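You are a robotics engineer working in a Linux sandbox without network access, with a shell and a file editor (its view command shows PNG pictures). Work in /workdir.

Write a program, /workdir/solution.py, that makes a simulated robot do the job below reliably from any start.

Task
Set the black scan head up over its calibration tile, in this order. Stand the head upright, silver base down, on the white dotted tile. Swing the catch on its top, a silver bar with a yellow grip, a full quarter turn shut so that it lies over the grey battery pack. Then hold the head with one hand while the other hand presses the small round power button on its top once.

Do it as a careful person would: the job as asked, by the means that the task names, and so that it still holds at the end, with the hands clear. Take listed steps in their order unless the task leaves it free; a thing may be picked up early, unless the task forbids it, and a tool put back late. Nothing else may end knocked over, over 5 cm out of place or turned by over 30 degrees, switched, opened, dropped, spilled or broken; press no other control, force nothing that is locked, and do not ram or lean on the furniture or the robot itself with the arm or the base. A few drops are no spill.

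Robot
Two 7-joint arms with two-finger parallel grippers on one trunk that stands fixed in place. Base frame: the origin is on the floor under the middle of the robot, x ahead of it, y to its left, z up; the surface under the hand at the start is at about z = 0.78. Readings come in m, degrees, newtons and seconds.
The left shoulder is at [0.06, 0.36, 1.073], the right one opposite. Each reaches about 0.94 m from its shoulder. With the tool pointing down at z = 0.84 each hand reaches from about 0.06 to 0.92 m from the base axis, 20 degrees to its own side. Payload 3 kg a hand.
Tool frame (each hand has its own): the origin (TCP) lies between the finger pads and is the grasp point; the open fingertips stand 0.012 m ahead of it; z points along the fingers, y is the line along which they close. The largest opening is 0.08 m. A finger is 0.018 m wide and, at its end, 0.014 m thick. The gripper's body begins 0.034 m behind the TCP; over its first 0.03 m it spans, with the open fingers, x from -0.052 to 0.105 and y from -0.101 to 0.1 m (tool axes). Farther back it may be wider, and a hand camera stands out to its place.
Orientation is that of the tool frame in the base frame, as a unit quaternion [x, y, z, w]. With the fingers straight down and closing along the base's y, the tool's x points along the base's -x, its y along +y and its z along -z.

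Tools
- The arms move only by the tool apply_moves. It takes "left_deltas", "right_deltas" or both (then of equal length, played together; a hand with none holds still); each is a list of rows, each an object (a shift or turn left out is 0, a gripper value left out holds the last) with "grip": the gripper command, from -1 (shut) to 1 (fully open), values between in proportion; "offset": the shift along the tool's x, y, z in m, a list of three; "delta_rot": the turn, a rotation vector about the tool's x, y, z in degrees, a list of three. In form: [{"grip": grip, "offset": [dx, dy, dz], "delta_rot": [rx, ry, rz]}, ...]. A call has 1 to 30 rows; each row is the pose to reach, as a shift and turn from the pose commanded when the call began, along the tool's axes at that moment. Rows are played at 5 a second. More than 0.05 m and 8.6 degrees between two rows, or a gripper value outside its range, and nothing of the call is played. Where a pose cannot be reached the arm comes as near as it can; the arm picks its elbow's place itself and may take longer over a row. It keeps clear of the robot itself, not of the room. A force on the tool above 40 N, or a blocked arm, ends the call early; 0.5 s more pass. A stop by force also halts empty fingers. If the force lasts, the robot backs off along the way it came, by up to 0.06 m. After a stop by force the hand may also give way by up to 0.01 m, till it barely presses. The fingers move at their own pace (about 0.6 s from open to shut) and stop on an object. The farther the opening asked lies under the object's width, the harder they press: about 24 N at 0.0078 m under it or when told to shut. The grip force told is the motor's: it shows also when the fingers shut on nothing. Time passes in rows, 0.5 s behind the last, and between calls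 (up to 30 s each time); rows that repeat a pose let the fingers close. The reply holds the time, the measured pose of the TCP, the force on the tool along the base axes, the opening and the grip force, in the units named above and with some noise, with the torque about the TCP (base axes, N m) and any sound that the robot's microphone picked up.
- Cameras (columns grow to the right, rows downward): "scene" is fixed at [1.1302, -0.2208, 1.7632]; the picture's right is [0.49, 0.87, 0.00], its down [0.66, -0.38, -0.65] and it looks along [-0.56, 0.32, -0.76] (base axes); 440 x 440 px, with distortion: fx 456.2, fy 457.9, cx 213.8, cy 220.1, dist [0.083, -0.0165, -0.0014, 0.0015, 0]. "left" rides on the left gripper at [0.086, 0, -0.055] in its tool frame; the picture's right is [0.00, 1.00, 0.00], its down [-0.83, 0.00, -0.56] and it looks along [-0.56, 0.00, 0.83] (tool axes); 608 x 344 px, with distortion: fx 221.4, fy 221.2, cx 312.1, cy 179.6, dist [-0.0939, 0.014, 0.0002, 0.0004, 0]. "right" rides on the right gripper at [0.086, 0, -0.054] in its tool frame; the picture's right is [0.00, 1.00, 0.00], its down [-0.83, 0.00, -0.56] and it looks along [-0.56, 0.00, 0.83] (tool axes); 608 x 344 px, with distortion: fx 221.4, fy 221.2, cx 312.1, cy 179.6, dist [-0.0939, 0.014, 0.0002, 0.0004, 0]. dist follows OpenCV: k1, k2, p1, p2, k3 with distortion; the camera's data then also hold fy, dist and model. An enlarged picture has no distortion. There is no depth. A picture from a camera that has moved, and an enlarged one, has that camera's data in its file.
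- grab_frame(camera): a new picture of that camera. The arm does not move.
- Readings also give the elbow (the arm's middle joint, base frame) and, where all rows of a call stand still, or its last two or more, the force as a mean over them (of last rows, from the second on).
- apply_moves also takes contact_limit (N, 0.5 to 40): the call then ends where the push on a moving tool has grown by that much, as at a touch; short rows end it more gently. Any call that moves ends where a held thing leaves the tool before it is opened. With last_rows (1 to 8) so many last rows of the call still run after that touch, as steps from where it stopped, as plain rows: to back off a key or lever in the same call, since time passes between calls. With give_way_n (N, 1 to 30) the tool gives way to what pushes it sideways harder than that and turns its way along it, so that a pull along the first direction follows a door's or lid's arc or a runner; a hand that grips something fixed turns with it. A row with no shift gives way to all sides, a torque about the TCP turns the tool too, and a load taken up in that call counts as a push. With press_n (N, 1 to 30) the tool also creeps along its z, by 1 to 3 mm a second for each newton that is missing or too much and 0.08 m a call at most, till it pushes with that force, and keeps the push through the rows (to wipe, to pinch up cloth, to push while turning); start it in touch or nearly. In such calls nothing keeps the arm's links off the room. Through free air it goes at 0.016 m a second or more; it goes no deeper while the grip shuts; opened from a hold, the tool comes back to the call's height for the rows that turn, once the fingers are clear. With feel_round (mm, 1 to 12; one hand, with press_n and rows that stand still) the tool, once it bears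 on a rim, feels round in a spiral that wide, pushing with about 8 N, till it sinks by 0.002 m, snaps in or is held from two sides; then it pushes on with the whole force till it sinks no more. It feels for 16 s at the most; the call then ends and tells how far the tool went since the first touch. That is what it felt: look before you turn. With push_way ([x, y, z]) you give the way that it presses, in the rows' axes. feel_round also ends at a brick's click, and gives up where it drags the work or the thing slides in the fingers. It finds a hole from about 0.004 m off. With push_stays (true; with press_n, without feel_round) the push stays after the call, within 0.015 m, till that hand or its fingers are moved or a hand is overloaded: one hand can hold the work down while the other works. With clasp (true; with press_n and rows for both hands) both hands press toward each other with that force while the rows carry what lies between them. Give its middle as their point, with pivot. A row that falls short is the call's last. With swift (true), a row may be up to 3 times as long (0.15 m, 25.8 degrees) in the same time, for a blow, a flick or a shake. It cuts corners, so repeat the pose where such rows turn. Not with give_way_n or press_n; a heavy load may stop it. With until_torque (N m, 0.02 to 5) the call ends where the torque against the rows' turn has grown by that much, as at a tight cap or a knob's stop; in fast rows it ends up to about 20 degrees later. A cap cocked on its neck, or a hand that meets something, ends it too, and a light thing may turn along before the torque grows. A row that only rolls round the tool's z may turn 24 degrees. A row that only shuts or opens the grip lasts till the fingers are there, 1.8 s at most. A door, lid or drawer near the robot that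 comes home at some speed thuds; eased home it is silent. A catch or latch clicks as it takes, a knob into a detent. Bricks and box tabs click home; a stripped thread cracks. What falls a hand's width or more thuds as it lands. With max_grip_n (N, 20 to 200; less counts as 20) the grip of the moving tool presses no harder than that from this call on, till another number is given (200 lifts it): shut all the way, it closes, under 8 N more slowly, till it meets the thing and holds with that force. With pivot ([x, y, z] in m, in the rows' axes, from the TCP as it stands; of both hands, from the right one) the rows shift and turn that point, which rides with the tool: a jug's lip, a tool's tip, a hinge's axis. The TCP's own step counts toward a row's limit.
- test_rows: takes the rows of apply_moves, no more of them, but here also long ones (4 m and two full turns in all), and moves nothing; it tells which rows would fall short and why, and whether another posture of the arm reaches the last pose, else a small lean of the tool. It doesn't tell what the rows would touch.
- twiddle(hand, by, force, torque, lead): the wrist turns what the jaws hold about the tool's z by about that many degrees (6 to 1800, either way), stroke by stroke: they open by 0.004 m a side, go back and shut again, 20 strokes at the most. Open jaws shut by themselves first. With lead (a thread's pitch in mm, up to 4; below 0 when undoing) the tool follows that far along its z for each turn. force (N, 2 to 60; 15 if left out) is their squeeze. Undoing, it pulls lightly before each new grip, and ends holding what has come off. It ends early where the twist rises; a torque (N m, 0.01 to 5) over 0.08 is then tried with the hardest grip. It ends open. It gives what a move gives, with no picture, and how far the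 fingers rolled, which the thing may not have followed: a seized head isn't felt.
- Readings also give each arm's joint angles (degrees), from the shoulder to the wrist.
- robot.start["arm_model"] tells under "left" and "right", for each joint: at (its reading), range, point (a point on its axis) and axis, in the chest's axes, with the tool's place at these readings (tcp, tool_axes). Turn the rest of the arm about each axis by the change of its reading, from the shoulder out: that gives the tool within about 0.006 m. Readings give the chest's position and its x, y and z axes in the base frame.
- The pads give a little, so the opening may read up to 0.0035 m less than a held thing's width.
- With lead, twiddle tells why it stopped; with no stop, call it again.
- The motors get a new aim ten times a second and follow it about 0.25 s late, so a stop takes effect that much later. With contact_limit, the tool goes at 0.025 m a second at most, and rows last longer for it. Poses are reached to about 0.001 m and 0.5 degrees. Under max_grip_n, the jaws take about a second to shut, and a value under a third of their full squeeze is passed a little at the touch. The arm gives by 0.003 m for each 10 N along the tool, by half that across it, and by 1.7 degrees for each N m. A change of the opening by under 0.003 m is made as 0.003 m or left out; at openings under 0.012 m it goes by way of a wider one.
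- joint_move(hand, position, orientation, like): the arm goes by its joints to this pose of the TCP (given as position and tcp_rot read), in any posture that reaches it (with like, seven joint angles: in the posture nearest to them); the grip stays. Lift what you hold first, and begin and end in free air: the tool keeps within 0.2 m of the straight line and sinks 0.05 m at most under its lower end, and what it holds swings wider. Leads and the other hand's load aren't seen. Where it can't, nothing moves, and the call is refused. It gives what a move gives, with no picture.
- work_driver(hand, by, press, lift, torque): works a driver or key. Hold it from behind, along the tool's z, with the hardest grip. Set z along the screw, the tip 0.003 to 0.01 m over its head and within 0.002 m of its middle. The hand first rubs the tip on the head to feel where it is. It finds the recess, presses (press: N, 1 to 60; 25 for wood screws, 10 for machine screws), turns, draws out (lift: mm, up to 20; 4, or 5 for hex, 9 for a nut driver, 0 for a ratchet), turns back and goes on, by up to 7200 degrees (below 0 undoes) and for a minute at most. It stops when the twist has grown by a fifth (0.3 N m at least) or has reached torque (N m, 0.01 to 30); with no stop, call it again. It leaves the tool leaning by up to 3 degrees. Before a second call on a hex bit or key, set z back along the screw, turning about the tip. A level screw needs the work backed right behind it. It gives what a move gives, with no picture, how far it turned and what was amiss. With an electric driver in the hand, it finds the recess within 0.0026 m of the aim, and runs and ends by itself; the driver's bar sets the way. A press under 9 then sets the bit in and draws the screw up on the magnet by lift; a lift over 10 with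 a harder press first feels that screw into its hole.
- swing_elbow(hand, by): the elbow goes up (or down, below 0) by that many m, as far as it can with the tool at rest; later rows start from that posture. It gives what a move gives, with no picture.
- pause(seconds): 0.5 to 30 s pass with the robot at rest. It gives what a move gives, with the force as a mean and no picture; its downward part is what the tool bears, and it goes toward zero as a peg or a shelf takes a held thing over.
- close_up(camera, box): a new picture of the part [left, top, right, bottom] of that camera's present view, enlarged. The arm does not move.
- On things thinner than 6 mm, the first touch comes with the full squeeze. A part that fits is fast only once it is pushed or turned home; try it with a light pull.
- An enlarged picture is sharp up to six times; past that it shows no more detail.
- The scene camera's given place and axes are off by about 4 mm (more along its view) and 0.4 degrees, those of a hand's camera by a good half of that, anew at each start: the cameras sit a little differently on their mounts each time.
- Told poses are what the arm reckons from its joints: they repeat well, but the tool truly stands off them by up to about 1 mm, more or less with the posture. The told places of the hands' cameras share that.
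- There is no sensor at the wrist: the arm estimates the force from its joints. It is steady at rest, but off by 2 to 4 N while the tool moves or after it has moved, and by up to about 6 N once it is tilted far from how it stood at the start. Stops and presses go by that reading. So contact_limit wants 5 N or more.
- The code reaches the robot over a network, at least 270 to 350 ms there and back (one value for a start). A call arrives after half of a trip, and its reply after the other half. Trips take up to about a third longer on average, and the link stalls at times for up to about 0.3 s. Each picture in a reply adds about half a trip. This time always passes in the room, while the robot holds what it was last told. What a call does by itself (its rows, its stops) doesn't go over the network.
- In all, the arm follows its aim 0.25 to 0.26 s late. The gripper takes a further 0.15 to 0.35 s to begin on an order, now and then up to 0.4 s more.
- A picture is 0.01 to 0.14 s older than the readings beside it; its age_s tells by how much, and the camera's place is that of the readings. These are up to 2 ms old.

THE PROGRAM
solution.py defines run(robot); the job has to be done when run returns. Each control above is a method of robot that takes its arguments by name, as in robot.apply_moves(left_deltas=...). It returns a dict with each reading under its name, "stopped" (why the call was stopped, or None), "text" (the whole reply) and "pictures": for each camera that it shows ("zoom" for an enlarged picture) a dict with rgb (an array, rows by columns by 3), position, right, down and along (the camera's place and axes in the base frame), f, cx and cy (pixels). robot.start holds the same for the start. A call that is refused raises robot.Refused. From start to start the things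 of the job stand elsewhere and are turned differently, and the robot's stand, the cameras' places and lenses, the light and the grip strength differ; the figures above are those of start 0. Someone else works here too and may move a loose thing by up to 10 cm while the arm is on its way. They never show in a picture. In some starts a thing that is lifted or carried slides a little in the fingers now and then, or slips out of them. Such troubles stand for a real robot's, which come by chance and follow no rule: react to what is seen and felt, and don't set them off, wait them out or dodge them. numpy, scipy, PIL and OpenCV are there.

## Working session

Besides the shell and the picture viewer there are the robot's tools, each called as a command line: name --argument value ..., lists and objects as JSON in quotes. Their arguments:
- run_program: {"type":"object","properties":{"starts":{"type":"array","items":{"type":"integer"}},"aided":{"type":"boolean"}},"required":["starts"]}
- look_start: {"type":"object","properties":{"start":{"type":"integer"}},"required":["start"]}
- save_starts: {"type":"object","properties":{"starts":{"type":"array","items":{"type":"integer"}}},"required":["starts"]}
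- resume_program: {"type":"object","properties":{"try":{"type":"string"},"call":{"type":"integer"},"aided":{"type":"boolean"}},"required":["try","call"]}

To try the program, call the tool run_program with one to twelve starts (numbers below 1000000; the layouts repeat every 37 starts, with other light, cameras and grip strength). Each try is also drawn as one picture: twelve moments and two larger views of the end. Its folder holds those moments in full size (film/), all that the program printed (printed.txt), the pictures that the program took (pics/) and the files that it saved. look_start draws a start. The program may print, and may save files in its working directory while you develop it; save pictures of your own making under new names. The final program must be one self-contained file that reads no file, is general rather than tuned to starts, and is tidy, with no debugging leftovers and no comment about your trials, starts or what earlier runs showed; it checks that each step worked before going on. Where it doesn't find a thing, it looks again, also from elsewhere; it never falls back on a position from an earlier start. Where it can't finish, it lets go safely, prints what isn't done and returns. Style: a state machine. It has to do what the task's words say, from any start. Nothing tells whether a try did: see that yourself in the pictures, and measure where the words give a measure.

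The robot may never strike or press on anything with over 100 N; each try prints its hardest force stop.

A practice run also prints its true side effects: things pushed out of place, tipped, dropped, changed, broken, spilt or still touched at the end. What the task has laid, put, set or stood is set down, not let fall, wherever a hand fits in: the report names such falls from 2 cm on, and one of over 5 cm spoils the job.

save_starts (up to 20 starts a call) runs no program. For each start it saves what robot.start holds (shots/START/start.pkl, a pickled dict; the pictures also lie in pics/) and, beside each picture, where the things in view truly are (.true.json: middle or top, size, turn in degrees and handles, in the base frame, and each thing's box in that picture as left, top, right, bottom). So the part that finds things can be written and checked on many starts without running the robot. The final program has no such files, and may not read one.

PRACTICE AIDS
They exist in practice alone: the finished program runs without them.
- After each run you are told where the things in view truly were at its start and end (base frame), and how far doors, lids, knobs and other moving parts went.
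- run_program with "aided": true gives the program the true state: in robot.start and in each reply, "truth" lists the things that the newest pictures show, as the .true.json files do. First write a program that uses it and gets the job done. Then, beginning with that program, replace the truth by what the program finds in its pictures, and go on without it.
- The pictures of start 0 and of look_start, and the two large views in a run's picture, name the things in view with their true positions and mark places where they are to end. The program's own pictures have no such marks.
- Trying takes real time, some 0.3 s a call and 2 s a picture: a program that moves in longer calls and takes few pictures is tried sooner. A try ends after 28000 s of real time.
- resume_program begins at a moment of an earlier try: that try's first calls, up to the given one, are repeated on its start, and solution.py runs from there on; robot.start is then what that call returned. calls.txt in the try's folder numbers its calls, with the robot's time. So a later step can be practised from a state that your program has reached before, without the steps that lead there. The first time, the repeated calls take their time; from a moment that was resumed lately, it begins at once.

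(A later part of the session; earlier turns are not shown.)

View /workdir/dev/s2.png

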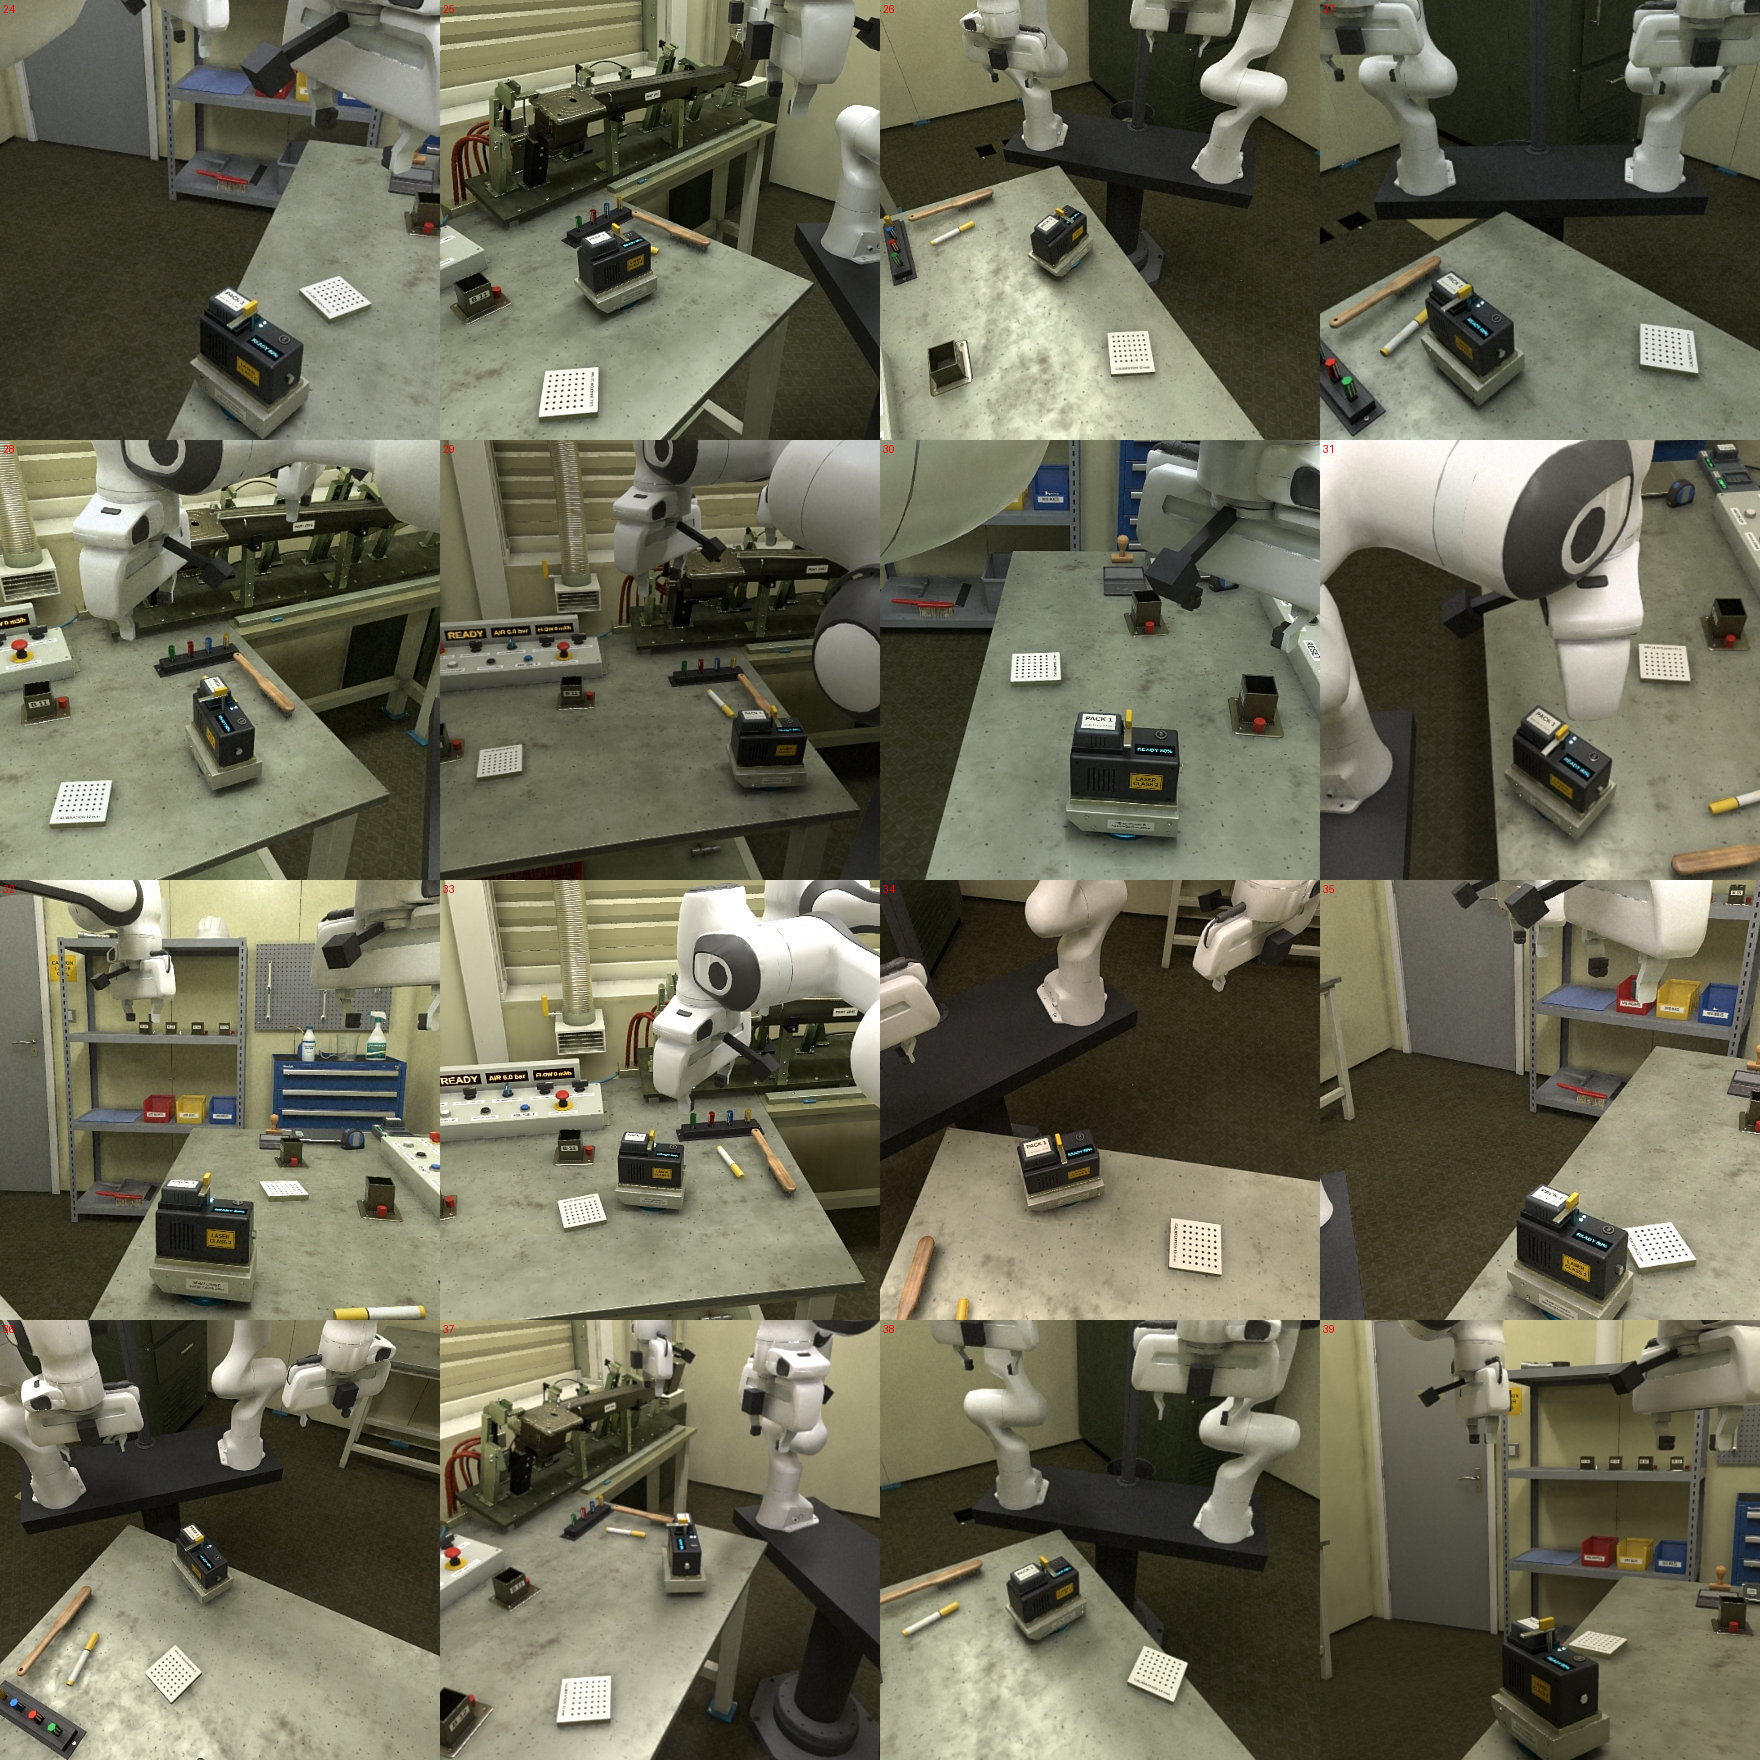

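View /workdir/dev/l0.png

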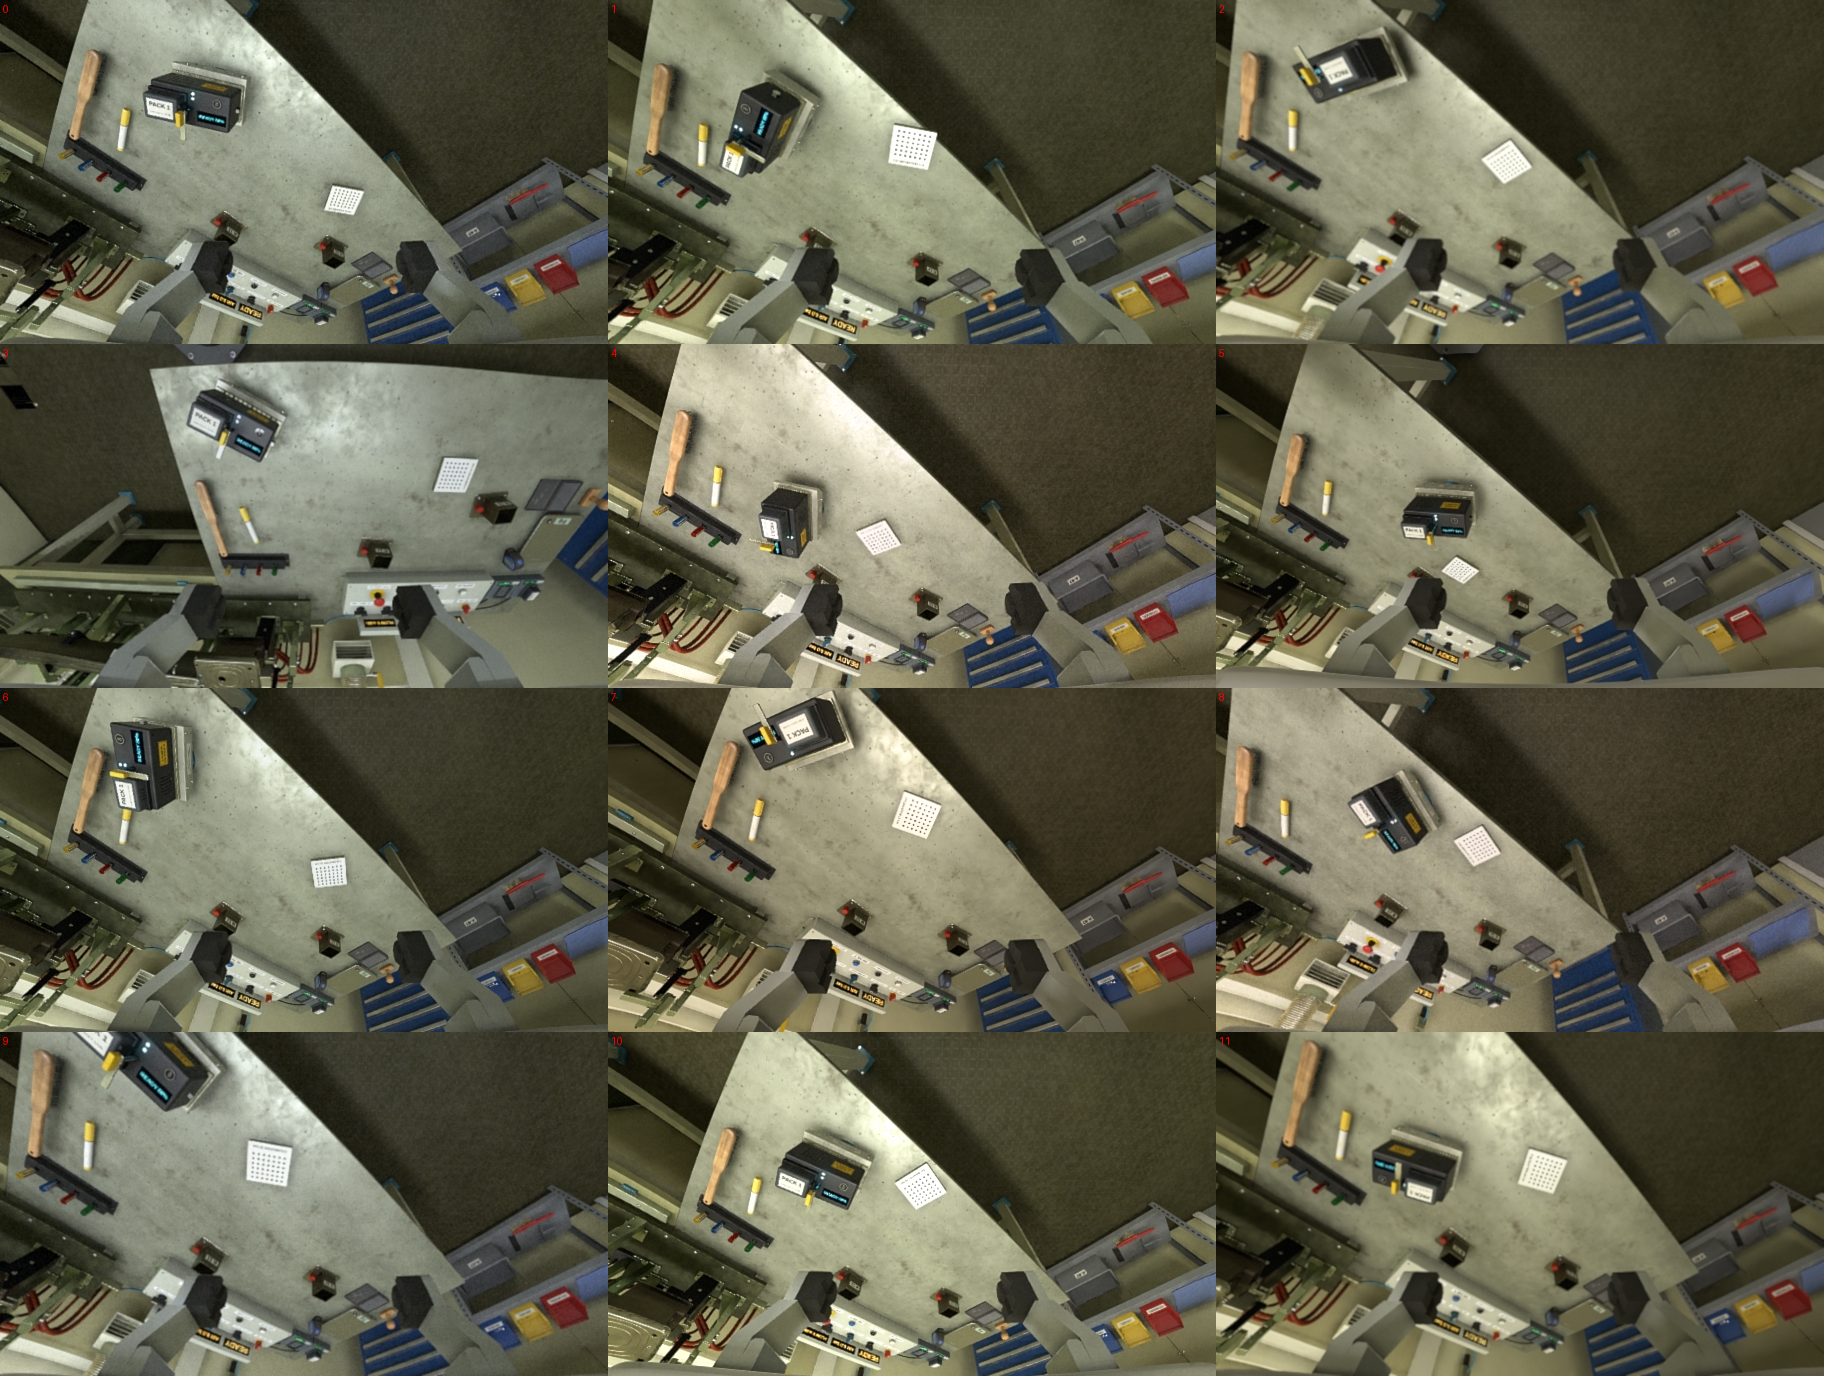

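```bash
cd /workdir; cat > dev/base.py <<'E'
import numpy as np, pickle, time
from scipy.spatial.transform import Rotation as Rot, Slerp
from PIL import Image
def pose(r,h): return np.array(r[h+'_position']), Rot.from_quat(r[h+'_tcp_rot']).as_matrix()
def Rz(a): return Rot.from_euler('z',a,degrees=True).as_matrix()
def tool(az,pitch,flip=False):
    """fingers point toward azimuth az, pitch degrees below level; camera on top/near side"""
    a,p=np.radians([az,pitch])
    z=np.array([np.cos(a)*np.cos(p),np.sin(a)*np.cos(p),-np.sin(p)])
    y=np.array([-np.sin(a),np.cos(a),0.])
    if not flip: y=-y
    return np.c_[np.cross(y,z),y,z]
class B:
    def __init__(s,robot):
        s.robot=robot; s.r=robot.start; s.cmd={h:pose(s.r,h) for h in('left','right')}; s.n=0
    def go(s,h,p,R,grip=None,step=0.04,rs=8,**kw):
        p0,R0=s.cmd[h]
        rv=Rot.from_matrix(R0.T@R).as_rotvec(degrees=True)
        n=int(max(1,np.ceil(np.linalg.norm(p-p0)/step),np.ceil(np.linalg.norm(rv)/rs)))
        P=[(p0+(p-p0)*k/n,R0@Rot.from_rotvec(rv*k/n,degrees=True).as_matrix()) for k in range(1,n+1)]
        return s.path(h,P,grip,**kw)
    def path(s,h,P,grip=None,**kw):
        for i in range(0,len(P),30):
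            p0,R0=s.cmd[h]; rows=[]
            for p,R in P[i:i+30]:
                row={'offset':(R0.T@(p-p0)).tolist(),'delta_rot':Rot.from_matrix(R0.T@R).as_rotvec(degrees=True).tolist()}
                if grip is not None: row['grip']=grip
                rows.append(row)
            s.r=s.robot.apply_moves(**{h+'_deltas':rows},**kw)
            s.cmd[h]=(p,R)
            m=pose(s.r,h)
            if s.r['stopped'] or np.linalg.norm(m[0]-p)>0.01:
                s.cmd[h]=m; print('STOP',s.r['stopped'],np.round(m[0]-p,4)); break
        return s.r
    def jm(s,h,p,R,like=None):
        kw={} if like is None else {'like':[float(x) for x in like]}
        s.r=s.robot.joint_move(hand=h,position=[float(x) for x in p],orientation=Rot.from_matrix(R).as_quat().tolist(),**kw)
        s.cmd[h]=pose(s.r,h); return s.r
    def keep(s,name,r): pickle.dump(r,open(name+'.pkl','wb'))
E
cat > dev/ex1.py <<'E'
def run(robot):
    b=B(robot)
    T={t['name']:t for t in robot.start['truth']}
    print(T)
    c=np.array(T['black scan head']['centre']); yaw=T['black scan head']['yaw']
    h='right'
    cam=np.array([0.086,0,-0.054]); al=np.array([-0.5633,0,0.8263])
    def look(name,R,target,d,box):
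        p=target-R@al*d-R@cam
        t=time.time(); r=b.go(h,p,R); print(name,time.time()-t,list(r['pictures']),r['text'])
        b.keep(name,r)
        r=robot.close_up(camera=h,box=box); b.keep(name+'z',r); print(r['text'], {k:v for k,v in r['pictures']['zoom'].items() if k!='rgb'}, r['pictures']['zoom']['rgb'].shape)
    top=c+[0,0,0.06]
    box=[212,80,412,280]
    look('top',tool(0,56,True),top,0.27,box)
    look('top2',tool(0,90,True),top,0.27,box)
    r=robot.close_up(camera='scene',box=[60,280,220,440]); b.keep('scenez',r)
    r=robot.grab_frame(camera='scene'); print(r['text'],r.keys())
E
cat dev/base.py dev/ex1.py > solution.py
```

```text
(no output)
```

run_program --starts '[32]' --aided true

```text
start 32: the program ran to its end; ended at 7 s after 6 calls; force stops 0; side effects: none; picture: runs/003_start32/film.png
truly, at the start (base frame, m): black scan head middle [0.523, -0.023, 0.868], turned -51.0 degrees; calibration tile middle [0.94, 0.18, 0.788], turned 147.0 degrees; pack catch lever middle [0.515, -0.033, 0.964], turned to 90.0 degrees (shut 0.0, open 90.0); scan head power button middle [0.569, -0.049, 0.923], slid to -0.0 (shut 0.0, open 0.002); battery pack middle [0.499, 0.006, 0.939], turned -51.0 degrees; wire brush middle [0.576, -0.301, 0.8], turned 139.0 degrees; small go gauge pin middle [0.718, -0.421, 0.817], turned -165.0 degrees
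truly, at the end (base frame, m): black scan head middle [0.523, -0.023, 0.868], turned -51.0 degrees; calibration tile middle [0.94, 0.18, 0.788], turned 147.0 degrees; pack catch lever middle [0.515, -0.033, 0.964], turned to 90.0 degrees (shut 0.0, open 90.0); scan head power button middle [0.569, -0.049, 0.923], slid to -0.0 (shut 0.0, open 0.002); battery pack middle [0.499, 0.006, 0.939], turned -51.0 degrees; wire brush middle [0.576, -0.301, 0.8], turned 139.0 degrees; marker pen middle [0.672, -0.247, 0.789], turned 147.0 degrees
truly, parts that move: pack catch lever turns from 0 (shut) to 90 (open) degrees: 90 at the start, 90 to 90 on the way, 90 at the end; scan head power button slides from 0 (shut) to 2 (open) mm: -0 at the start, -0 to -0 on the way, -0 at the end
oot_top_z': [0.78, 0.82], 'handles': [[0.634, -0.35, 0.813]]}, 'small go gauge pin': {'name': 'small go gauge pin', 'centre': [0.718, -0.421, 0.817], 'size': [0.018, 0.016, 0.066], 'yaw': -165.0, 'tilt': 0, 'foot_top_z': [0.784, 0.85]}}
top 1.8124752044677734 [] clock: 2.8
left_position: [0.6037, 0.2921, 1.2203]
left_tcp_rot: [0.0, 1.0, 0.0, 0.0]
left_ft_force: [-0.5, 1.1, 0.8]
left_wrist_torque: [-0.3, -0.1, -0.04]
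left_opening: 0.08
left_grip_force: 0.0
left_joint angles: [6.4, -2.5, 0.7, 99.5, 0.0, 83.0, 7.1]
left_elbow: [0.1282, 0.351, 1.3921]
right_position: [0.3726, -0.0236, 1.0304]
right_tcp_rot: [-0.002, 0.956, 0.0, 0.294]
right_ft_force: [-0.1, 0.4, 0.0]
right_wrist_torque: [0.1, 0.09, -0.01]
right_opening: 0.08
right_grip_force: 0.0
right_joint angles: [3.1, -29.5, 50.2, 154.4, -11.3, 24.3, 62.9]
right_elbow: [-0.053, -0.3028, 1.3738]
right joints allow a turn about the tool's z of: [100.0, -300.0]
chest position: [-0.0001, 0.0004, 1.073]
chest axes: [[1.0, 0.0, 0.0001], [0.0, 1.0, -0.0001], [-0.0001, 0.0001, 1.0]]
1.66 times; it has an f, cx and cy of its own {'position': array([ 0.271 , -0.0245,  1.0279]), 'right': array([-4.7e-03,  1.0e+00,  7.0e-04]), 'down': array([0.3693, 0.0011, 0.9293]), 'along': array([ 0.9293,  0.0046, -0.3693]), 'f': 367.1, 'cx': 304.2, 'cy': 172.1, 'age_s': 0.018} (346, 608, 3)
top2 1.219325065612793 [] clock: 5.1
left_position: [0.6036, 0.2919, 1.2205]
left_tcp_rot: [0.0, 1.0, 0.0, 0.001]
left_ft_force: [0.1, 0.5, 1.4]
left_wrist_torque: [0.03, -0.05, 0.08]
left_opening: 0.08
left_grip_force: 0.0
left_joint angles: [6.5, -2.5, 0.7, 99.5, 0.0, 83.0, 7.1]
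left_elbow: [0.1282, 0.351, 1.3921]
right_position: [0.4566, -0.0231, 1.0973]
right_tcp_rot: [-0.002, 1.0, 0.0, 0.0]
right_ft_force: [-1.1, 0.5, -0.4]
right_wrist_torque: [0.03, -0.01, -0.03]
right_opening: 0.08
right_grip_force: 0.1
right_joint angles: [7.6, -6.7, 31.7, 121.2, 3.9, 64.6, 37.2]
right_elbow: [0.0867, -0.3128, 1.395]
right joints allow a turn about the tool's z of: [80.0, -240.0]
chest position: [-0.0002, 0.0002, 1.073]
chest axes: [[1.0, 0.0, 0.0002], [0.0, 1.0, 0.0], [-0.0002, 0.0, 1.0]]
1.66 times; it has an f, cx and cy of its own {'position': array([ 0.371 , -0.0235,  1.1518]), 'right': array([-0.0021,  1.    , -0.0012]), 'down': array([0.8272, 0.0025, 0.5619]), 'along': array([ 5.619e-01,  2.000e-04, -8.272e-01]), 'f': 367.1, 'cx': 304.2, 'cy': 172.1, 'age_s': 0.046} (346, 608, 3)
taken dict_keys(['stopped', 'text', 'taken', 'truth', 'pictures'])
```

```bash
cd /workdir; ls runs/003_start32 runs/003_start32/pics; cat runs/003_start32/calls.txt; cd runs/003_start32; python3 - <<'E'
import pickle,glob
from PIL import Image
fs=[glob.glob('**/'+n+'.pkl',recursive=True)[0] for n in ('topz','top2z','scenez')]
ims=[Image.fromarray(pickle.load(open(f,'rb'))['pictures']['zoom']['rgb']) for f in fs]
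print([i.size for i in ims])
W=Image.new('RGB',(1300,700)); W.paste(ims[0],(0,0)); W.paste(ims[1],(0,350)); W.paste(ims[2].resize((690,690),Image.LANCZOS),(610,0)); W.save('/workdir/dev/v.png')
E
```

```text
runs/003_start32:
calls.txt
film
film.png
pics
printed.txt
scenez.pkl
solution.py
top.pkl
top2.pkl
top2z.pkl
topz.pkl

runs/003_start32/pics:
000_left.json
000_left.png
000_right.json
000_right.png
000_scene.json
000_scene.png
002_zoom.json
002_zoom.png
005_zoom.json
005_zoom.png
006_zoom.json
006_zoom.png
007_scene.json
007_scene.png
1 2.8 s apply_moves
2 3.1 s close_up
3 5.1 s apply_moves
4 5.4 s close_up
5 5.9 s close_up
6 6.4 s grab_frame
[(608, 346), (608, 346), (440, 440)]
```

View /workdir/dev/v.png

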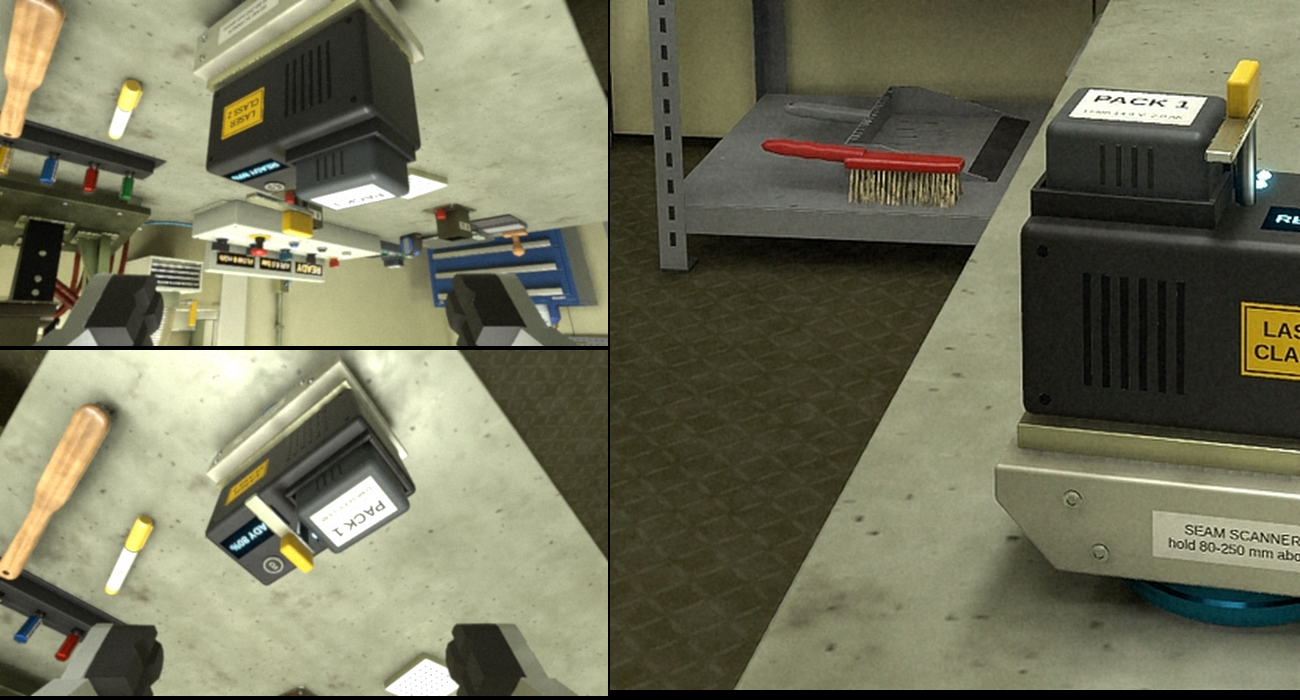

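```bash
cd /workdir; python3 - <<'E'
import pickle,numpy as np
from scipy.spatial.transform import Rotation as Rot
np.set_printoptions(precision=4,suppress=True)
for i in (0,5,31):
  s=pickle.load(open(f'shots/{i}/start.pkl','rb'))
  for h in ('left','right'):
    m=s['arm_model'][h]
    P=np.array(m['point']);A=np.array(m['axis']);A/=np.linalg.norm(A,axis=1)[:,None];at=np.array(m['at'])
    def fk(q):
        R=np.eye(3);t=np.zeros(3);out=[]
        for k in range(7):
            out.append((R@P[k]+t,R@A[k]))
            Rk=Rot.from_rotvec(A[k]*np.radians(q[k]-at[k])).as_matrix()
            t=R@(P[k]-Rk@P[k])+t;R=R@Rk
        return out,R@np.array(m['tcp'])+t,R@np.array(m['tool_axes']).T
    o,p,R=fk(np.zeros(7))
    print(i,h,m['range'])
    if i==0:
      for a in o: print(a)
    print(p,R)
E
```

```text
0 left [[-164.0, 164.0], [-99.0, 99.0], [-164.0, 164.0], [6.0, 174.0], [-164.0, 164.0], [-33.0, 179.0], [-209.0, 119.0]]
(array([0.06, 0.36, 0.  ]), array([ 0.,  0., -1.]))
(array([0.06, 0.36, 0.  ]), array([-0.0001,  1.    ,  0.    ]))
(array([0.06  , 0.36  , 0.3161]), array([-0.0001,  0.    , -1.    ]))
(array([0.1425, 0.36  , 0.316 ]), array([-0.0001,  1.    ,  0.    ]))
(array([0.06, 0.36, 0.7 ]), array([ 0.,  0., -1.]))
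(array([0.06, 0.36, 0.7 ]), array([-0.,  1.,  0.]))
(array([-0.0279,  0.36  ,  0.807 ]), array([ 0., -0., -1.]))
[-0.0279  0.3599  0.907 ] [[ 1.  0. -0.]
 [-0.  1.  0.]
 [ 0. -0.  1.]]
0 right [[-164.0, 164.0], [-99.0, 99.0], [-164.0, 164.0], [6.0, 174.0], [-164.0, 164.0], [-33.0, 179.0], [-209.0, 119.0]]
(array([ 0.06, -0.36,  0.  ]), array([0., 0., 1.]))
(array([ 0.06, -0.36,  0.  ]), array([-0.,  1.,  0.]))
(array([ 0.06 , -0.36 ,  0.316]), array([ 0.0001, -0.    ,  1.    ]))
(array([ 0.1425, -0.36  ,  0.316 ]), array([-0.,  1.,  0.]))
(array([ 0.06, -0.36,  0.7 ]), array([-0., -0.,  1.]))
(array([ 0.06, -0.36,  0.7 ]), array([-0.0001,  1.    , -0.0001]))
(array([-0.028 , -0.36  ,  0.8069]), array([-0.    ,  0.0001,  1.    ]))
[-0.028 -0.36   0.907] [[ 1.     -0.0001 -0.    ]
 [ 0.0001  1.      0.0001]
 [ 0.     -0.0001  1.    ]]
5 left [[-164.0, 164.0], [-99.0, 99.0], [-164.0, 164.0], [6.0, 174.0], [-164.0, 164.0], [-33.0, 179.0], [-209.0, 119.0]]
[-0.0281  0.36    0.9069] [[ 1.     -0.0001 -0.0001]
 [ 0.0001  1.      0.    ]
 [ 0.0001 -0.      1.    ]]
5 right [[-164.0, 164.0], [-99.0, 99.0], [-164.0, 164.0], [6.0, 174.0], [-164.0, 164.0], [-33.0, 179.0], [-209.0, 119.0]]
[-0.0279 -0.36    0.907 ] [[ 1.     -0.0001  0.0001]
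 [ 0.0001  1.     -0.    ]
 [-0.0001  0.      1.    ]]
31 left [[-164.0, 164.0], [-99.0, 99.0], [-164.0, 164.0], [6.0, 174.0], [-164.0, 164.0], [-33.0, 179.0], [-209.0, 119.0]]
[-0.028   0.3599  0.907 ] [[ 1.      0.     -0.0001]
 [-0.      1.     -0.    ]
 [ 0.0001  0.      1.    ]]
31 right [[-164.0, 164.0], [-99.0, 99.0], [-164.0, 164.0], [6.0, 174.0], [-164.0, 164.0], [-33.0, 179.0], [-209.0, 119.0]]
[-0.0281 -0.36    0.907 ] [[ 1.     -0.0002 -0.0001]
 [ 0.0002  1.     -0.0001]
 [ 0.0001  0.0001  1.    ]]
```

```bash
cd /workdir; cat > dev/ex2.py <<'E'
def run(robot):
    b=B(robot)
    T={t['name']:t for t in robot.start['truth']}
    c=np.array(T['black scan head']['centre']); yaw=T['black scan head']['yaw']
    h='right'
    cam=np.array([0.086,0,-0.054]); al=np.array([-0.5633,0,0.8263])
    b.go('left',np.array([0.4,0.55,1.25]),b.cmd['left'][1])
    def look(name,R,target,d,w,jm=False):
        p=target-R@al*d-R@cam
        try:
            r=b.jm(h,p,R) if jm else b.go(h,p,R)
        except robot.Refused as e:
            print('refused',e); return
        print(name,r['stopped'],r['clock'],r['right_joint angles'],np.round(pose(r,h)[0]-p,4))
        hh=w*344/608
        r=robot.close_up(camera=h,box=[int(312-w),int(180-hh),int(312+w),int(180+hh)]); b.keep(name+'z',r)
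    az=np.degrees(np.arctan2(c[1]+0.36,c[0]-0.06))
    look('top',tool(az,56),c+[0,0,0.06],0.26,90,True)
    look('top1',tool(az,56),c+[0,0,0.06],0.2,90)
    look('mid',tool(az,20),c+[0,0,0.02],0.28,140)
    look('low',tool(az,-15),c+[0,0,0.0],0.30,140)
E
cat dev/base.py dev/ex2.py > solution.py
```

```text
(no output)
```

run_program --starts '[27,30,33,26]' --aided true

```text
start 27: the program ran to its end; ended at 15 s after 9 calls; force stops 0; side effects: none; picture: runs/004_start27/film.png
truly, at the start (base frame, m): black scan head middle [0.791, -0.151, 0.868], turned 44.0 degrees; calibration tile middle [0.767, 0.209, 0.788], turned 168.0 degrees; pack catch lever middle [0.801, -0.159, 0.964], turned to 90.0 degrees (shut 0.0, open 90.0); scan head power button middle [0.813, -0.104, 0.923], slid to -0.0 (shut 0.0, open 0.002); battery pack middle [0.763, -0.177, 0.939], turned 44.0 degrees; wire brush middle [0.612, -0.336, 0.8], turned 139.0 degrees
truly, at the end (base frame, m): black scan head middle [0.791, -0.151, 0.868], turned 44.0 degrees; calibration tile middle [0.767, 0.209, 0.788], turned 168.0 degrees; pack catch lever middle [0.801, -0.159, 0.964], turned to 90.0 degrees (shut 0.0, open 90.0); scan head power button middle [0.813, -0.104, 0.923], slid to -0.0 (shut 0.0, open 0.002); battery pack middle [0.763, -0.177, 0.939], turned 44.0 degrees; marker pen middle [0.707, -0.283, 0.789], turned 147.0 degrees; wire brush middle [0.612, -0.336, 0.8], turned 139.0 degrees; large no-go gauge pin middle [0.829, -0.381, 0.817], turned 155.0 degrees; large go gauge pin middle [0.866, -0.343, 0.817], turned 135.0 degrees; medium go gauge pin middle [0.791, -0.418, 0.817], turned 175.0 degrees; small go gauge pin middle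 [0.753, -0.456, 0.817], turned -165.0 degrees
truly, parts that move: pack catch lever turns from 0 (shut) to 90 (open) degrees: 90 at the start, 90 to 90 on the way, 90 at the end; scan head power button slides from 0 (shut) to 2 (open) mm: -0 at the start, -0 to -0 on the way, -0 at the end; near clamp arm turns from 0 (shut) to 55 (open) degrees: -0.3 at the start, -0.3 to -0.3 on the way, -0.3 at the end
top None 7.5 [-39.0, 29.9, 61.8, 104.0, -46.9, 32.7, -150.7] [-0.0002  0.0001 -0.0004]
top1 None 9.4 [-34.0, 32.7, 54.2, 106.2, -54.2, 26.4, -144.6] [ 0.0006 -0.0003 -0.    ]
mid None 12.4 [-62.3, 30.7, 77.7, 128.8, -163.8, 28.6, -43.4] [ 0.0005 -0.0001 -0.0001]
STOP None [0.059  0.0162 0.1074]
low None 14.3 [-69.3, 57.9, 83.9, 133.7, -163.3, 40.1, -69.9] [0.059  0.0162 0.1074]

start 30: the program ran to its end; ended at 17 s after 9 calls; force stops 0; side effects: none; picture: runs/004_start30/film.png
truly, at the start (base frame, m): black scan head middle [0.689, -0.082, 0.868], turned -50.0 degrees; calibration tile middle [0.839, 0.296, 0.788], turned 49.0 degrees; pack catch lever middle [0.681, -0.091, 0.964], turned to 90.0 degrees (shut 0.0, open 90.0); scan head power button middle [0.735, -0.107, 0.923], slid to -0.0 (shut 0.0, open 0.002); battery pack middle [0.665, -0.053, 0.939], turned -50.0 degrees; wire brush middle [0.576, -0.371, 0.8], turned 139.0 degrees
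truly, at the end (base frame, m): black scan head middle [0.689, -0.082, 0.868], turned -50.0 degrees; calibration tile middle [0.839, 0.296, 0.788], turned 49.0 degrees; pack catch lever middle [0.681, -0.091, 0.964], turned to 90.0 degrees (shut 0.0, open 90.0); scan head power button middle [0.735, -0.107, 0.923], slid to -0.0 (shut 0.0, open 0.002); battery pack middle [0.665, -0.053, 0.939], turned -50.0 degrees; wire brush middle [0.576, -0.371, 0.8], turned 139.0 degrees; marker pen middle [0.672, -0.318, 0.789], turned 147.0 degrees; large go gauge pin middle [0.831, -0.378, 0.817], turned 135.0 degrees; large no-go gauge pin middle [0.793, -0.416, 0.817], turned 155.0 degrees; medium go gauge pin middle [0.755, -0.454, 0.817], turned 175.0 degrees; small go gauge pin middle [0.718, -0.491, 0.817], turned -165.0 degrees
truly, parts that move: pack catch lever turns from 0 (shut) to 90 (open) degrees: 90 at the start, 90 to 90 on the way, 90 at the end; scan head power button slides from 0 (shut) to 2 (open) mm: -0 at the start, -0 to -0 on the way, -0 at the end
top None 8.3 [-19.7, 5.1, 43.6, 123.1, -9.4, 19.3, -173.1] [-0.0003  0.0001  0.0004]
top1 None 10.3 [-14.7, 11.4, 37.2, 125.6, -23.3, 12.2, -162.5] [-0.0002 -0.0003 -0.0003]
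mid None 14.4 [-74.6, 62.7, 91.6, 146.1, -156.6, 41.7, -79.2] [ 0.     -0.0003  0.0006]
STOP None [0.055  0.0248 0.1066]
low None 16.1 [-75.0, 71.5, 88.5, 148.5, -163.7, 46.0, -82.9] [0.055  0.0248 0.1066]

start 33: the program ran to its end; ended at 16 s after 9 calls; force stops 0; side effects: none; picture: runs/004_start33/film.png
truly, at the start (base frame, m): black scan head middle [0.754, -0.086, 0.868], turned -151.0 degrees; calibration tile middle [0.85, 0.065, 0.788], turned 54.0 degrees; pack catch lever middle [0.747, -0.076, 0.964], turned to 90.0 degrees (shut 0.0, open 90.0); scan head power button middle [0.721, -0.126, 0.923], slid to -0.0 (shut 0.0, open 0.002)
truly, at the end (base frame, m): black scan head middle [0.754, -0.086, 0.868], turned -151.0 degrees; calibration tile middle [0.85, 0.065, 0.788], turned 54.0 degrees; pack catch lever middle [0.747, -0.076, 0.964], turned to 90.0 degrees (shut 0.0, open 90.0); scan head power button middle [0.721, -0.126, 0.923], slid to -0.0 (shut 0.0, open 0.002); battery pack middle [0.787, -0.068, 0.939], turned -151.0 degrees; marker pen middle [0.672, -0.318, 0.789], turned 147.0 degrees; wire brush middle [0.576, -0.371, 0.8], turned 139.0 degrees; large go gauge pin middle [0.831, -0.378, 0.817], turned 135.0 degrees; large no-go gauge pin middle [0.793, -0.416, 0.817], turned 155.0 degrees; medium go gauge pin middle [0.755, -0.454, 0.817], turned 175.0 degrees; small go gauge pin middle [0.718, -0.491, 0.817], turned -165.0 degrees; red thread cap middle [1.001, -0.125, 0.796], turned -141.0 degrees
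truly, parts that move: pack catch lever turns from 0 (shut) to 90 (open) degrees: 90 at the start, 90 to 90 on the way, 90 at the end; scan head power button slides from 0 (shut) to 2 (open) mm: -0 at the start, -0 to -0 on the way, -0 at the end
top None 7.6 [-38.3, 29.3, 66.2, 107.3, -49.4, 31.9, -148.6] [-0.0001 -0.0003 -0.0001]
top1 None 9.5 [-32.9, 32.4, 58.6, 109.0, -55.9, 27.0, -143.2] [-0.0004  0.001  -0.0002]
mid None 12.9 [-60.2, 28.9, 80.9, 131.2, -162.9, 28.1, -42.6] [-0.0002  0.0017  0.0007]
STOP None [0.0556 0.0235 0.1069]
low None 14.9 [-66.0, 57.0, 85.1, 136.6, -163.8, 40.6, -68.7] [0.0556 0.0235 0.1069]

start 26: the program ran to its end; ended at 18 s after 9 calls; force stops 0; side effects: none; picture: runs/004_start26/film.png
truly, at the start (base frame, m): black scan head middle [0.657, -0.037, 0.868], turned 159.0 degrees; calibration tile middle [0.882, 0.219, 0.788], turned 111.0 degrees; pack catch lever middle [0.66, -0.025, 0.964], turned to 90.0 degrees (shut 0.0, open 90.0); scan head power button middle [0.605, -0.038, 0.923], slid to -0.0 (shut 0.0, open 0.002); battery pack middle [0.693, -0.051, 0.939], turned 159.0 degrees
truly, at the end (base frame, m): black scan head middle [0.657, -0.037, 0.868], turned 159.0 degrees; calibration tile middle [0.882, 0.219, 0.788], turned 111.0 degrees; pack catch lever middle [0.66, -0.025, 0.964], turned to 90.0 degrees (shut 0.0, open 90.0); scan head power button middle [0.605, -0.038, 0.923], slid to -0.0 (shut 0.0, open 0.002); battery pack middle [0.693, -0.051, 0.939], turned 159.0 degrees; wire brush middle [0.576, -0.442, 0.8], turned 139.0 degrees; marker pen middle [0.672, -0.389, 0.789], turned 147.0 degrees
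truly, parts that move: pack catch lever turns from 0 (shut) to 90 (open) degrees: 90 at the start, 90 to 90 on the way, 90 at the end; scan head power button slides from 0 (shut) to 2 (open) mm: -0 at the start, -0 to -0 on the way, -0 at the end
top None 8.3 [-7.1, 2.9, 35.5, 125.0, -4.3, 18.8, -177.1] [ 0.0004 -0.0004 -0.0001]
top1 None 10.1 [-4.4, 9.0, 31.8, 127.9, -15.7, 10.8, -168.2] [-0.0005  0.0005  0.0003]
mid None 15.0 [-71.4, 64.1, 92.1, 147.9, -156.8, 42.7, -80.4] [-0.0009  0.0009 -0.0001]
STOP None [0.0535 0.0295 0.1072]
low None 17.3 [-71.9, 72.6, 88.8, 150.1, -163.9, 46.4, -83.7] [0.0535 0.0295 0.1072]
```

```bash
cd /workdir; cat > dev/v1.py <<'E'
import pickle,glob
from PIL import Image
W=Image.new('RGB',(608*3,346*3))
for j,d in enumerate(['004_start27','004_start30','004_start26']):
  for i,n in enumerate(['top1z','midz','lowz']):
    p=pickle.load(open(f'runs/{d}/{n}.pkl','rb'))['pictures']['zoom']
    W.paste(Image.fromarray(p['rgb']),(608*i,346*j))
W.save('dev/v.png')
E
python3 dev/v1.py
```

```text
(no output)
```

View /workdir/dev/v.png

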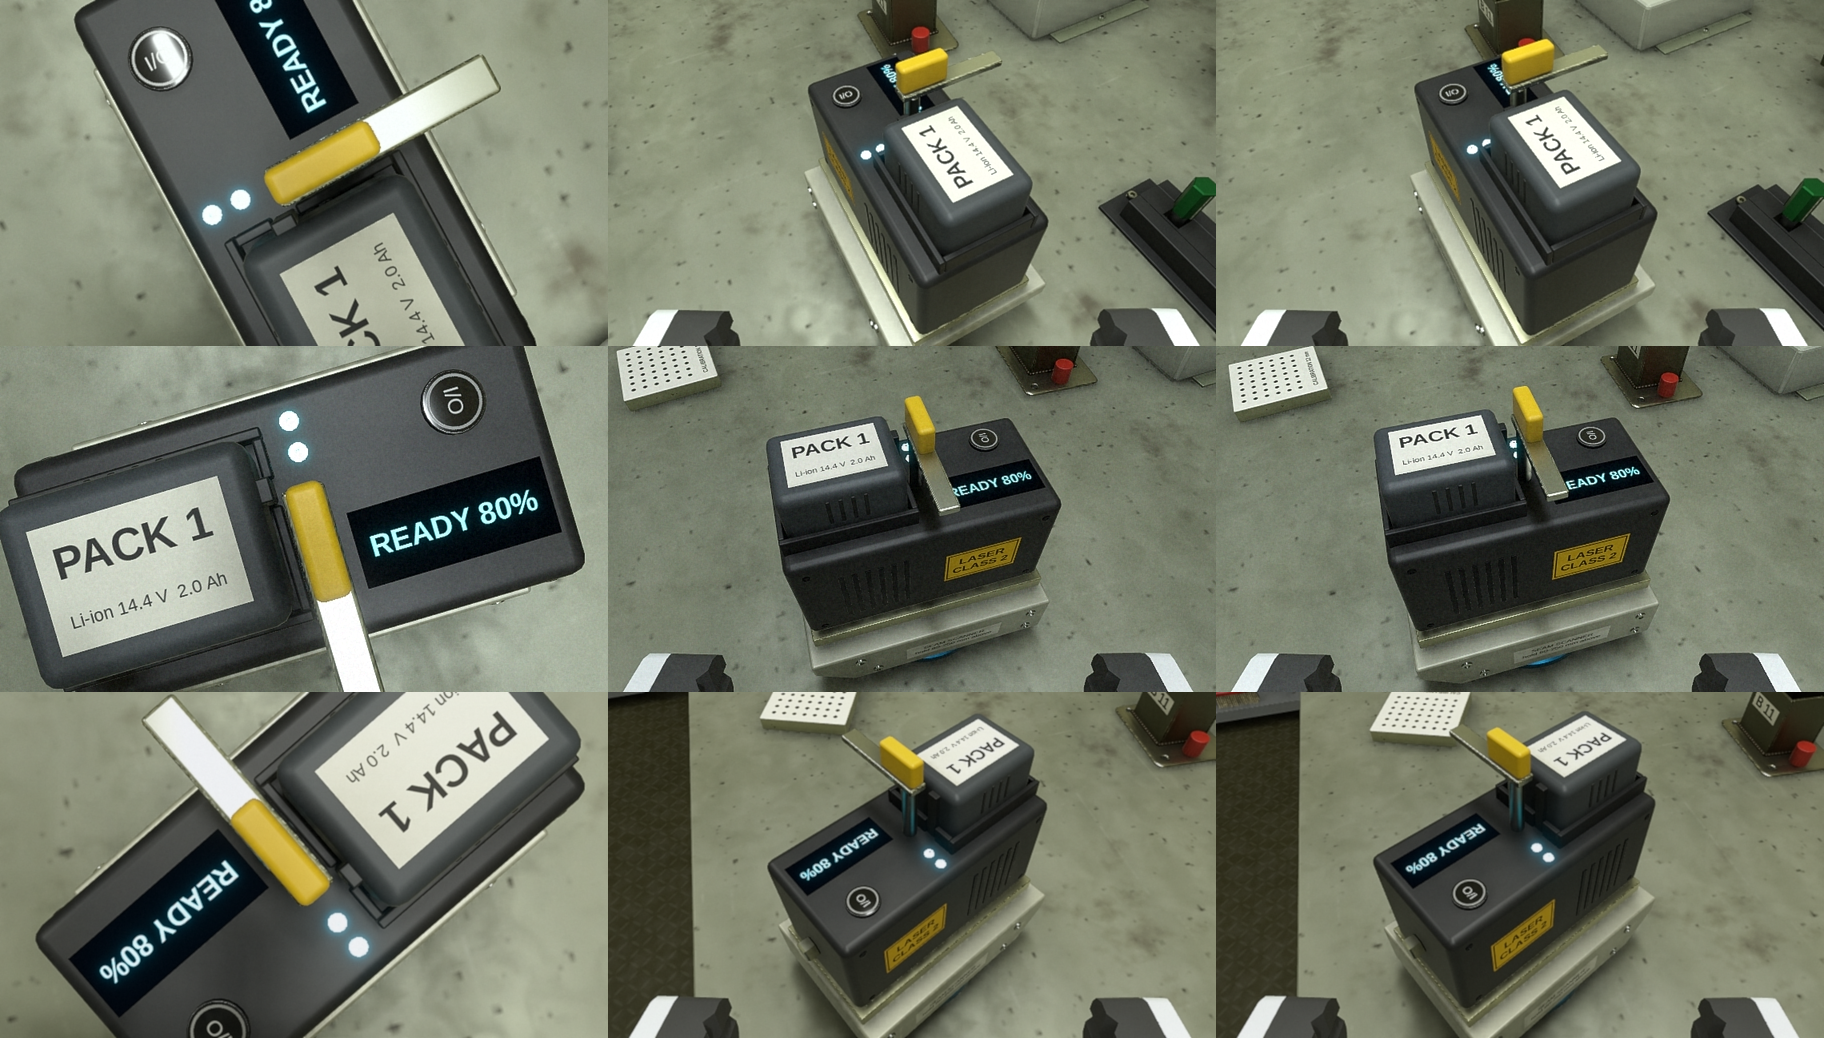

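```bash
cd /workdir; cat > dev/ortho.py <<'E'
import pickle,numpy as np,cv2
from PIL import Image
def proj(p,X):
    d=X-p['position']; z=d@p['along']; x=d@p['right']/z; y=d@p['down']/z
    if 'dist' in p:
        k1,k2,p1,p2,k3=p['dist']; r=x*x+y*y; s=1+k1*r+k2*r*r+k3*r**3
        x,y=x*s+2*p1*x*y+p2*(r+2*x*x),y*s+p1*(r+2*y*y)+2*p2*x*y
    return p['cx']+p['f']*x,p['cy']+p.get('fy',p['f'])*y
def ortho(p,c,yaw,plane,val,ur,vr,s=4,grid=True):
    u,v=np.meshgrid(np.arange(ur[0]*s,ur[1]*s)/s,np.arange(vr[1]*s,vr[0]*s,-1)/s)
    w=np.full_like(u,val)
    L={'z':(u,v,w),'y':(u,w,v),'x':(w,u,v)}[plane]
    L=np.stack(L,-1)/1000; a=np.radians(yaw)
    R=np.array([[np.cos(a),-np.sin(a),0],[np.sin(a),np.cos(a),0],[0,0,1]])
    X=L@R.T+[c[0],c[1],0.78]
    x,y=proj(p,X)
    im=cv2.remap(p['rgb'],x.astype('f4'),y.astype('f4'),cv2.INTER_CUBIC)
    im=(255*(im/255.)**0.7).astype('u1')
    if grid:
      o=im.copy()
      for g in range(-200,201,10):
        if ur[0]<g<ur[1]:
            cv2.line(o,((g-ur[0])*s,0),((g-ur[0])*s,9999),(255,0,0) if g%50==0 else (0,255,0),1)
        if vr[0]<g<vr[1]:
            cv2.line(o,(0,(vr[1]-g)*s),(9999,(vr[1]-g)*s),(255,0,0) if g%50==0 else (0,255,0),1)
      im=cv2.addWeighted(im,0.75,o,0.25,0)
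      for g in range(-200,201,20):
        if ur[0]<g<ur[1]: cv2.putText(im,str(g),((g-ur[0])*s+1,10),0,0.35,(255,0,255))
        if vr[0]<g<vr[1]: cv2.putText(im,str(g),(0,(vr[1]-g)*s-1),0,0.35,(255,0,255))
    return im
def L(f): return pickle.load(open(f,'rb'))['pictures']['zoom']
if __name__=='__main__':
    c=(0.689,-0.082);yaw=-50
    p=L('runs/004_start30/topz.pkl')
    a=ortho(p,c,yaw,'z',142,(-95,95),(-60,50),4)
    b=ortho(p,c,yaw,'z',177,(-95,95),(-60,50),4)
    p=L('runs/004_start30/lowz.pkl')
    d=ortho(p,c,yaw,'y',-33,(-95,95),(-5,195),4)
    p=L('runs/004_start30/lowz.pkl')
    e=ortho(p,c,yaw,'y',0,(-95,95),(100,205),4)
    p=L('runs/004_start26/lowz.pkl')
    f=ortho(p,(0.657,-0.037),159,'x',72,(-95,95),(55,150),4)
    Image.fromarray(np.vstack([np.hstack([a,b]),np.hstack([d,np.vstack([e,f])])])).save('dev/v.png')
E
python3 dev/ortho.py
```

```text
(no output)
```

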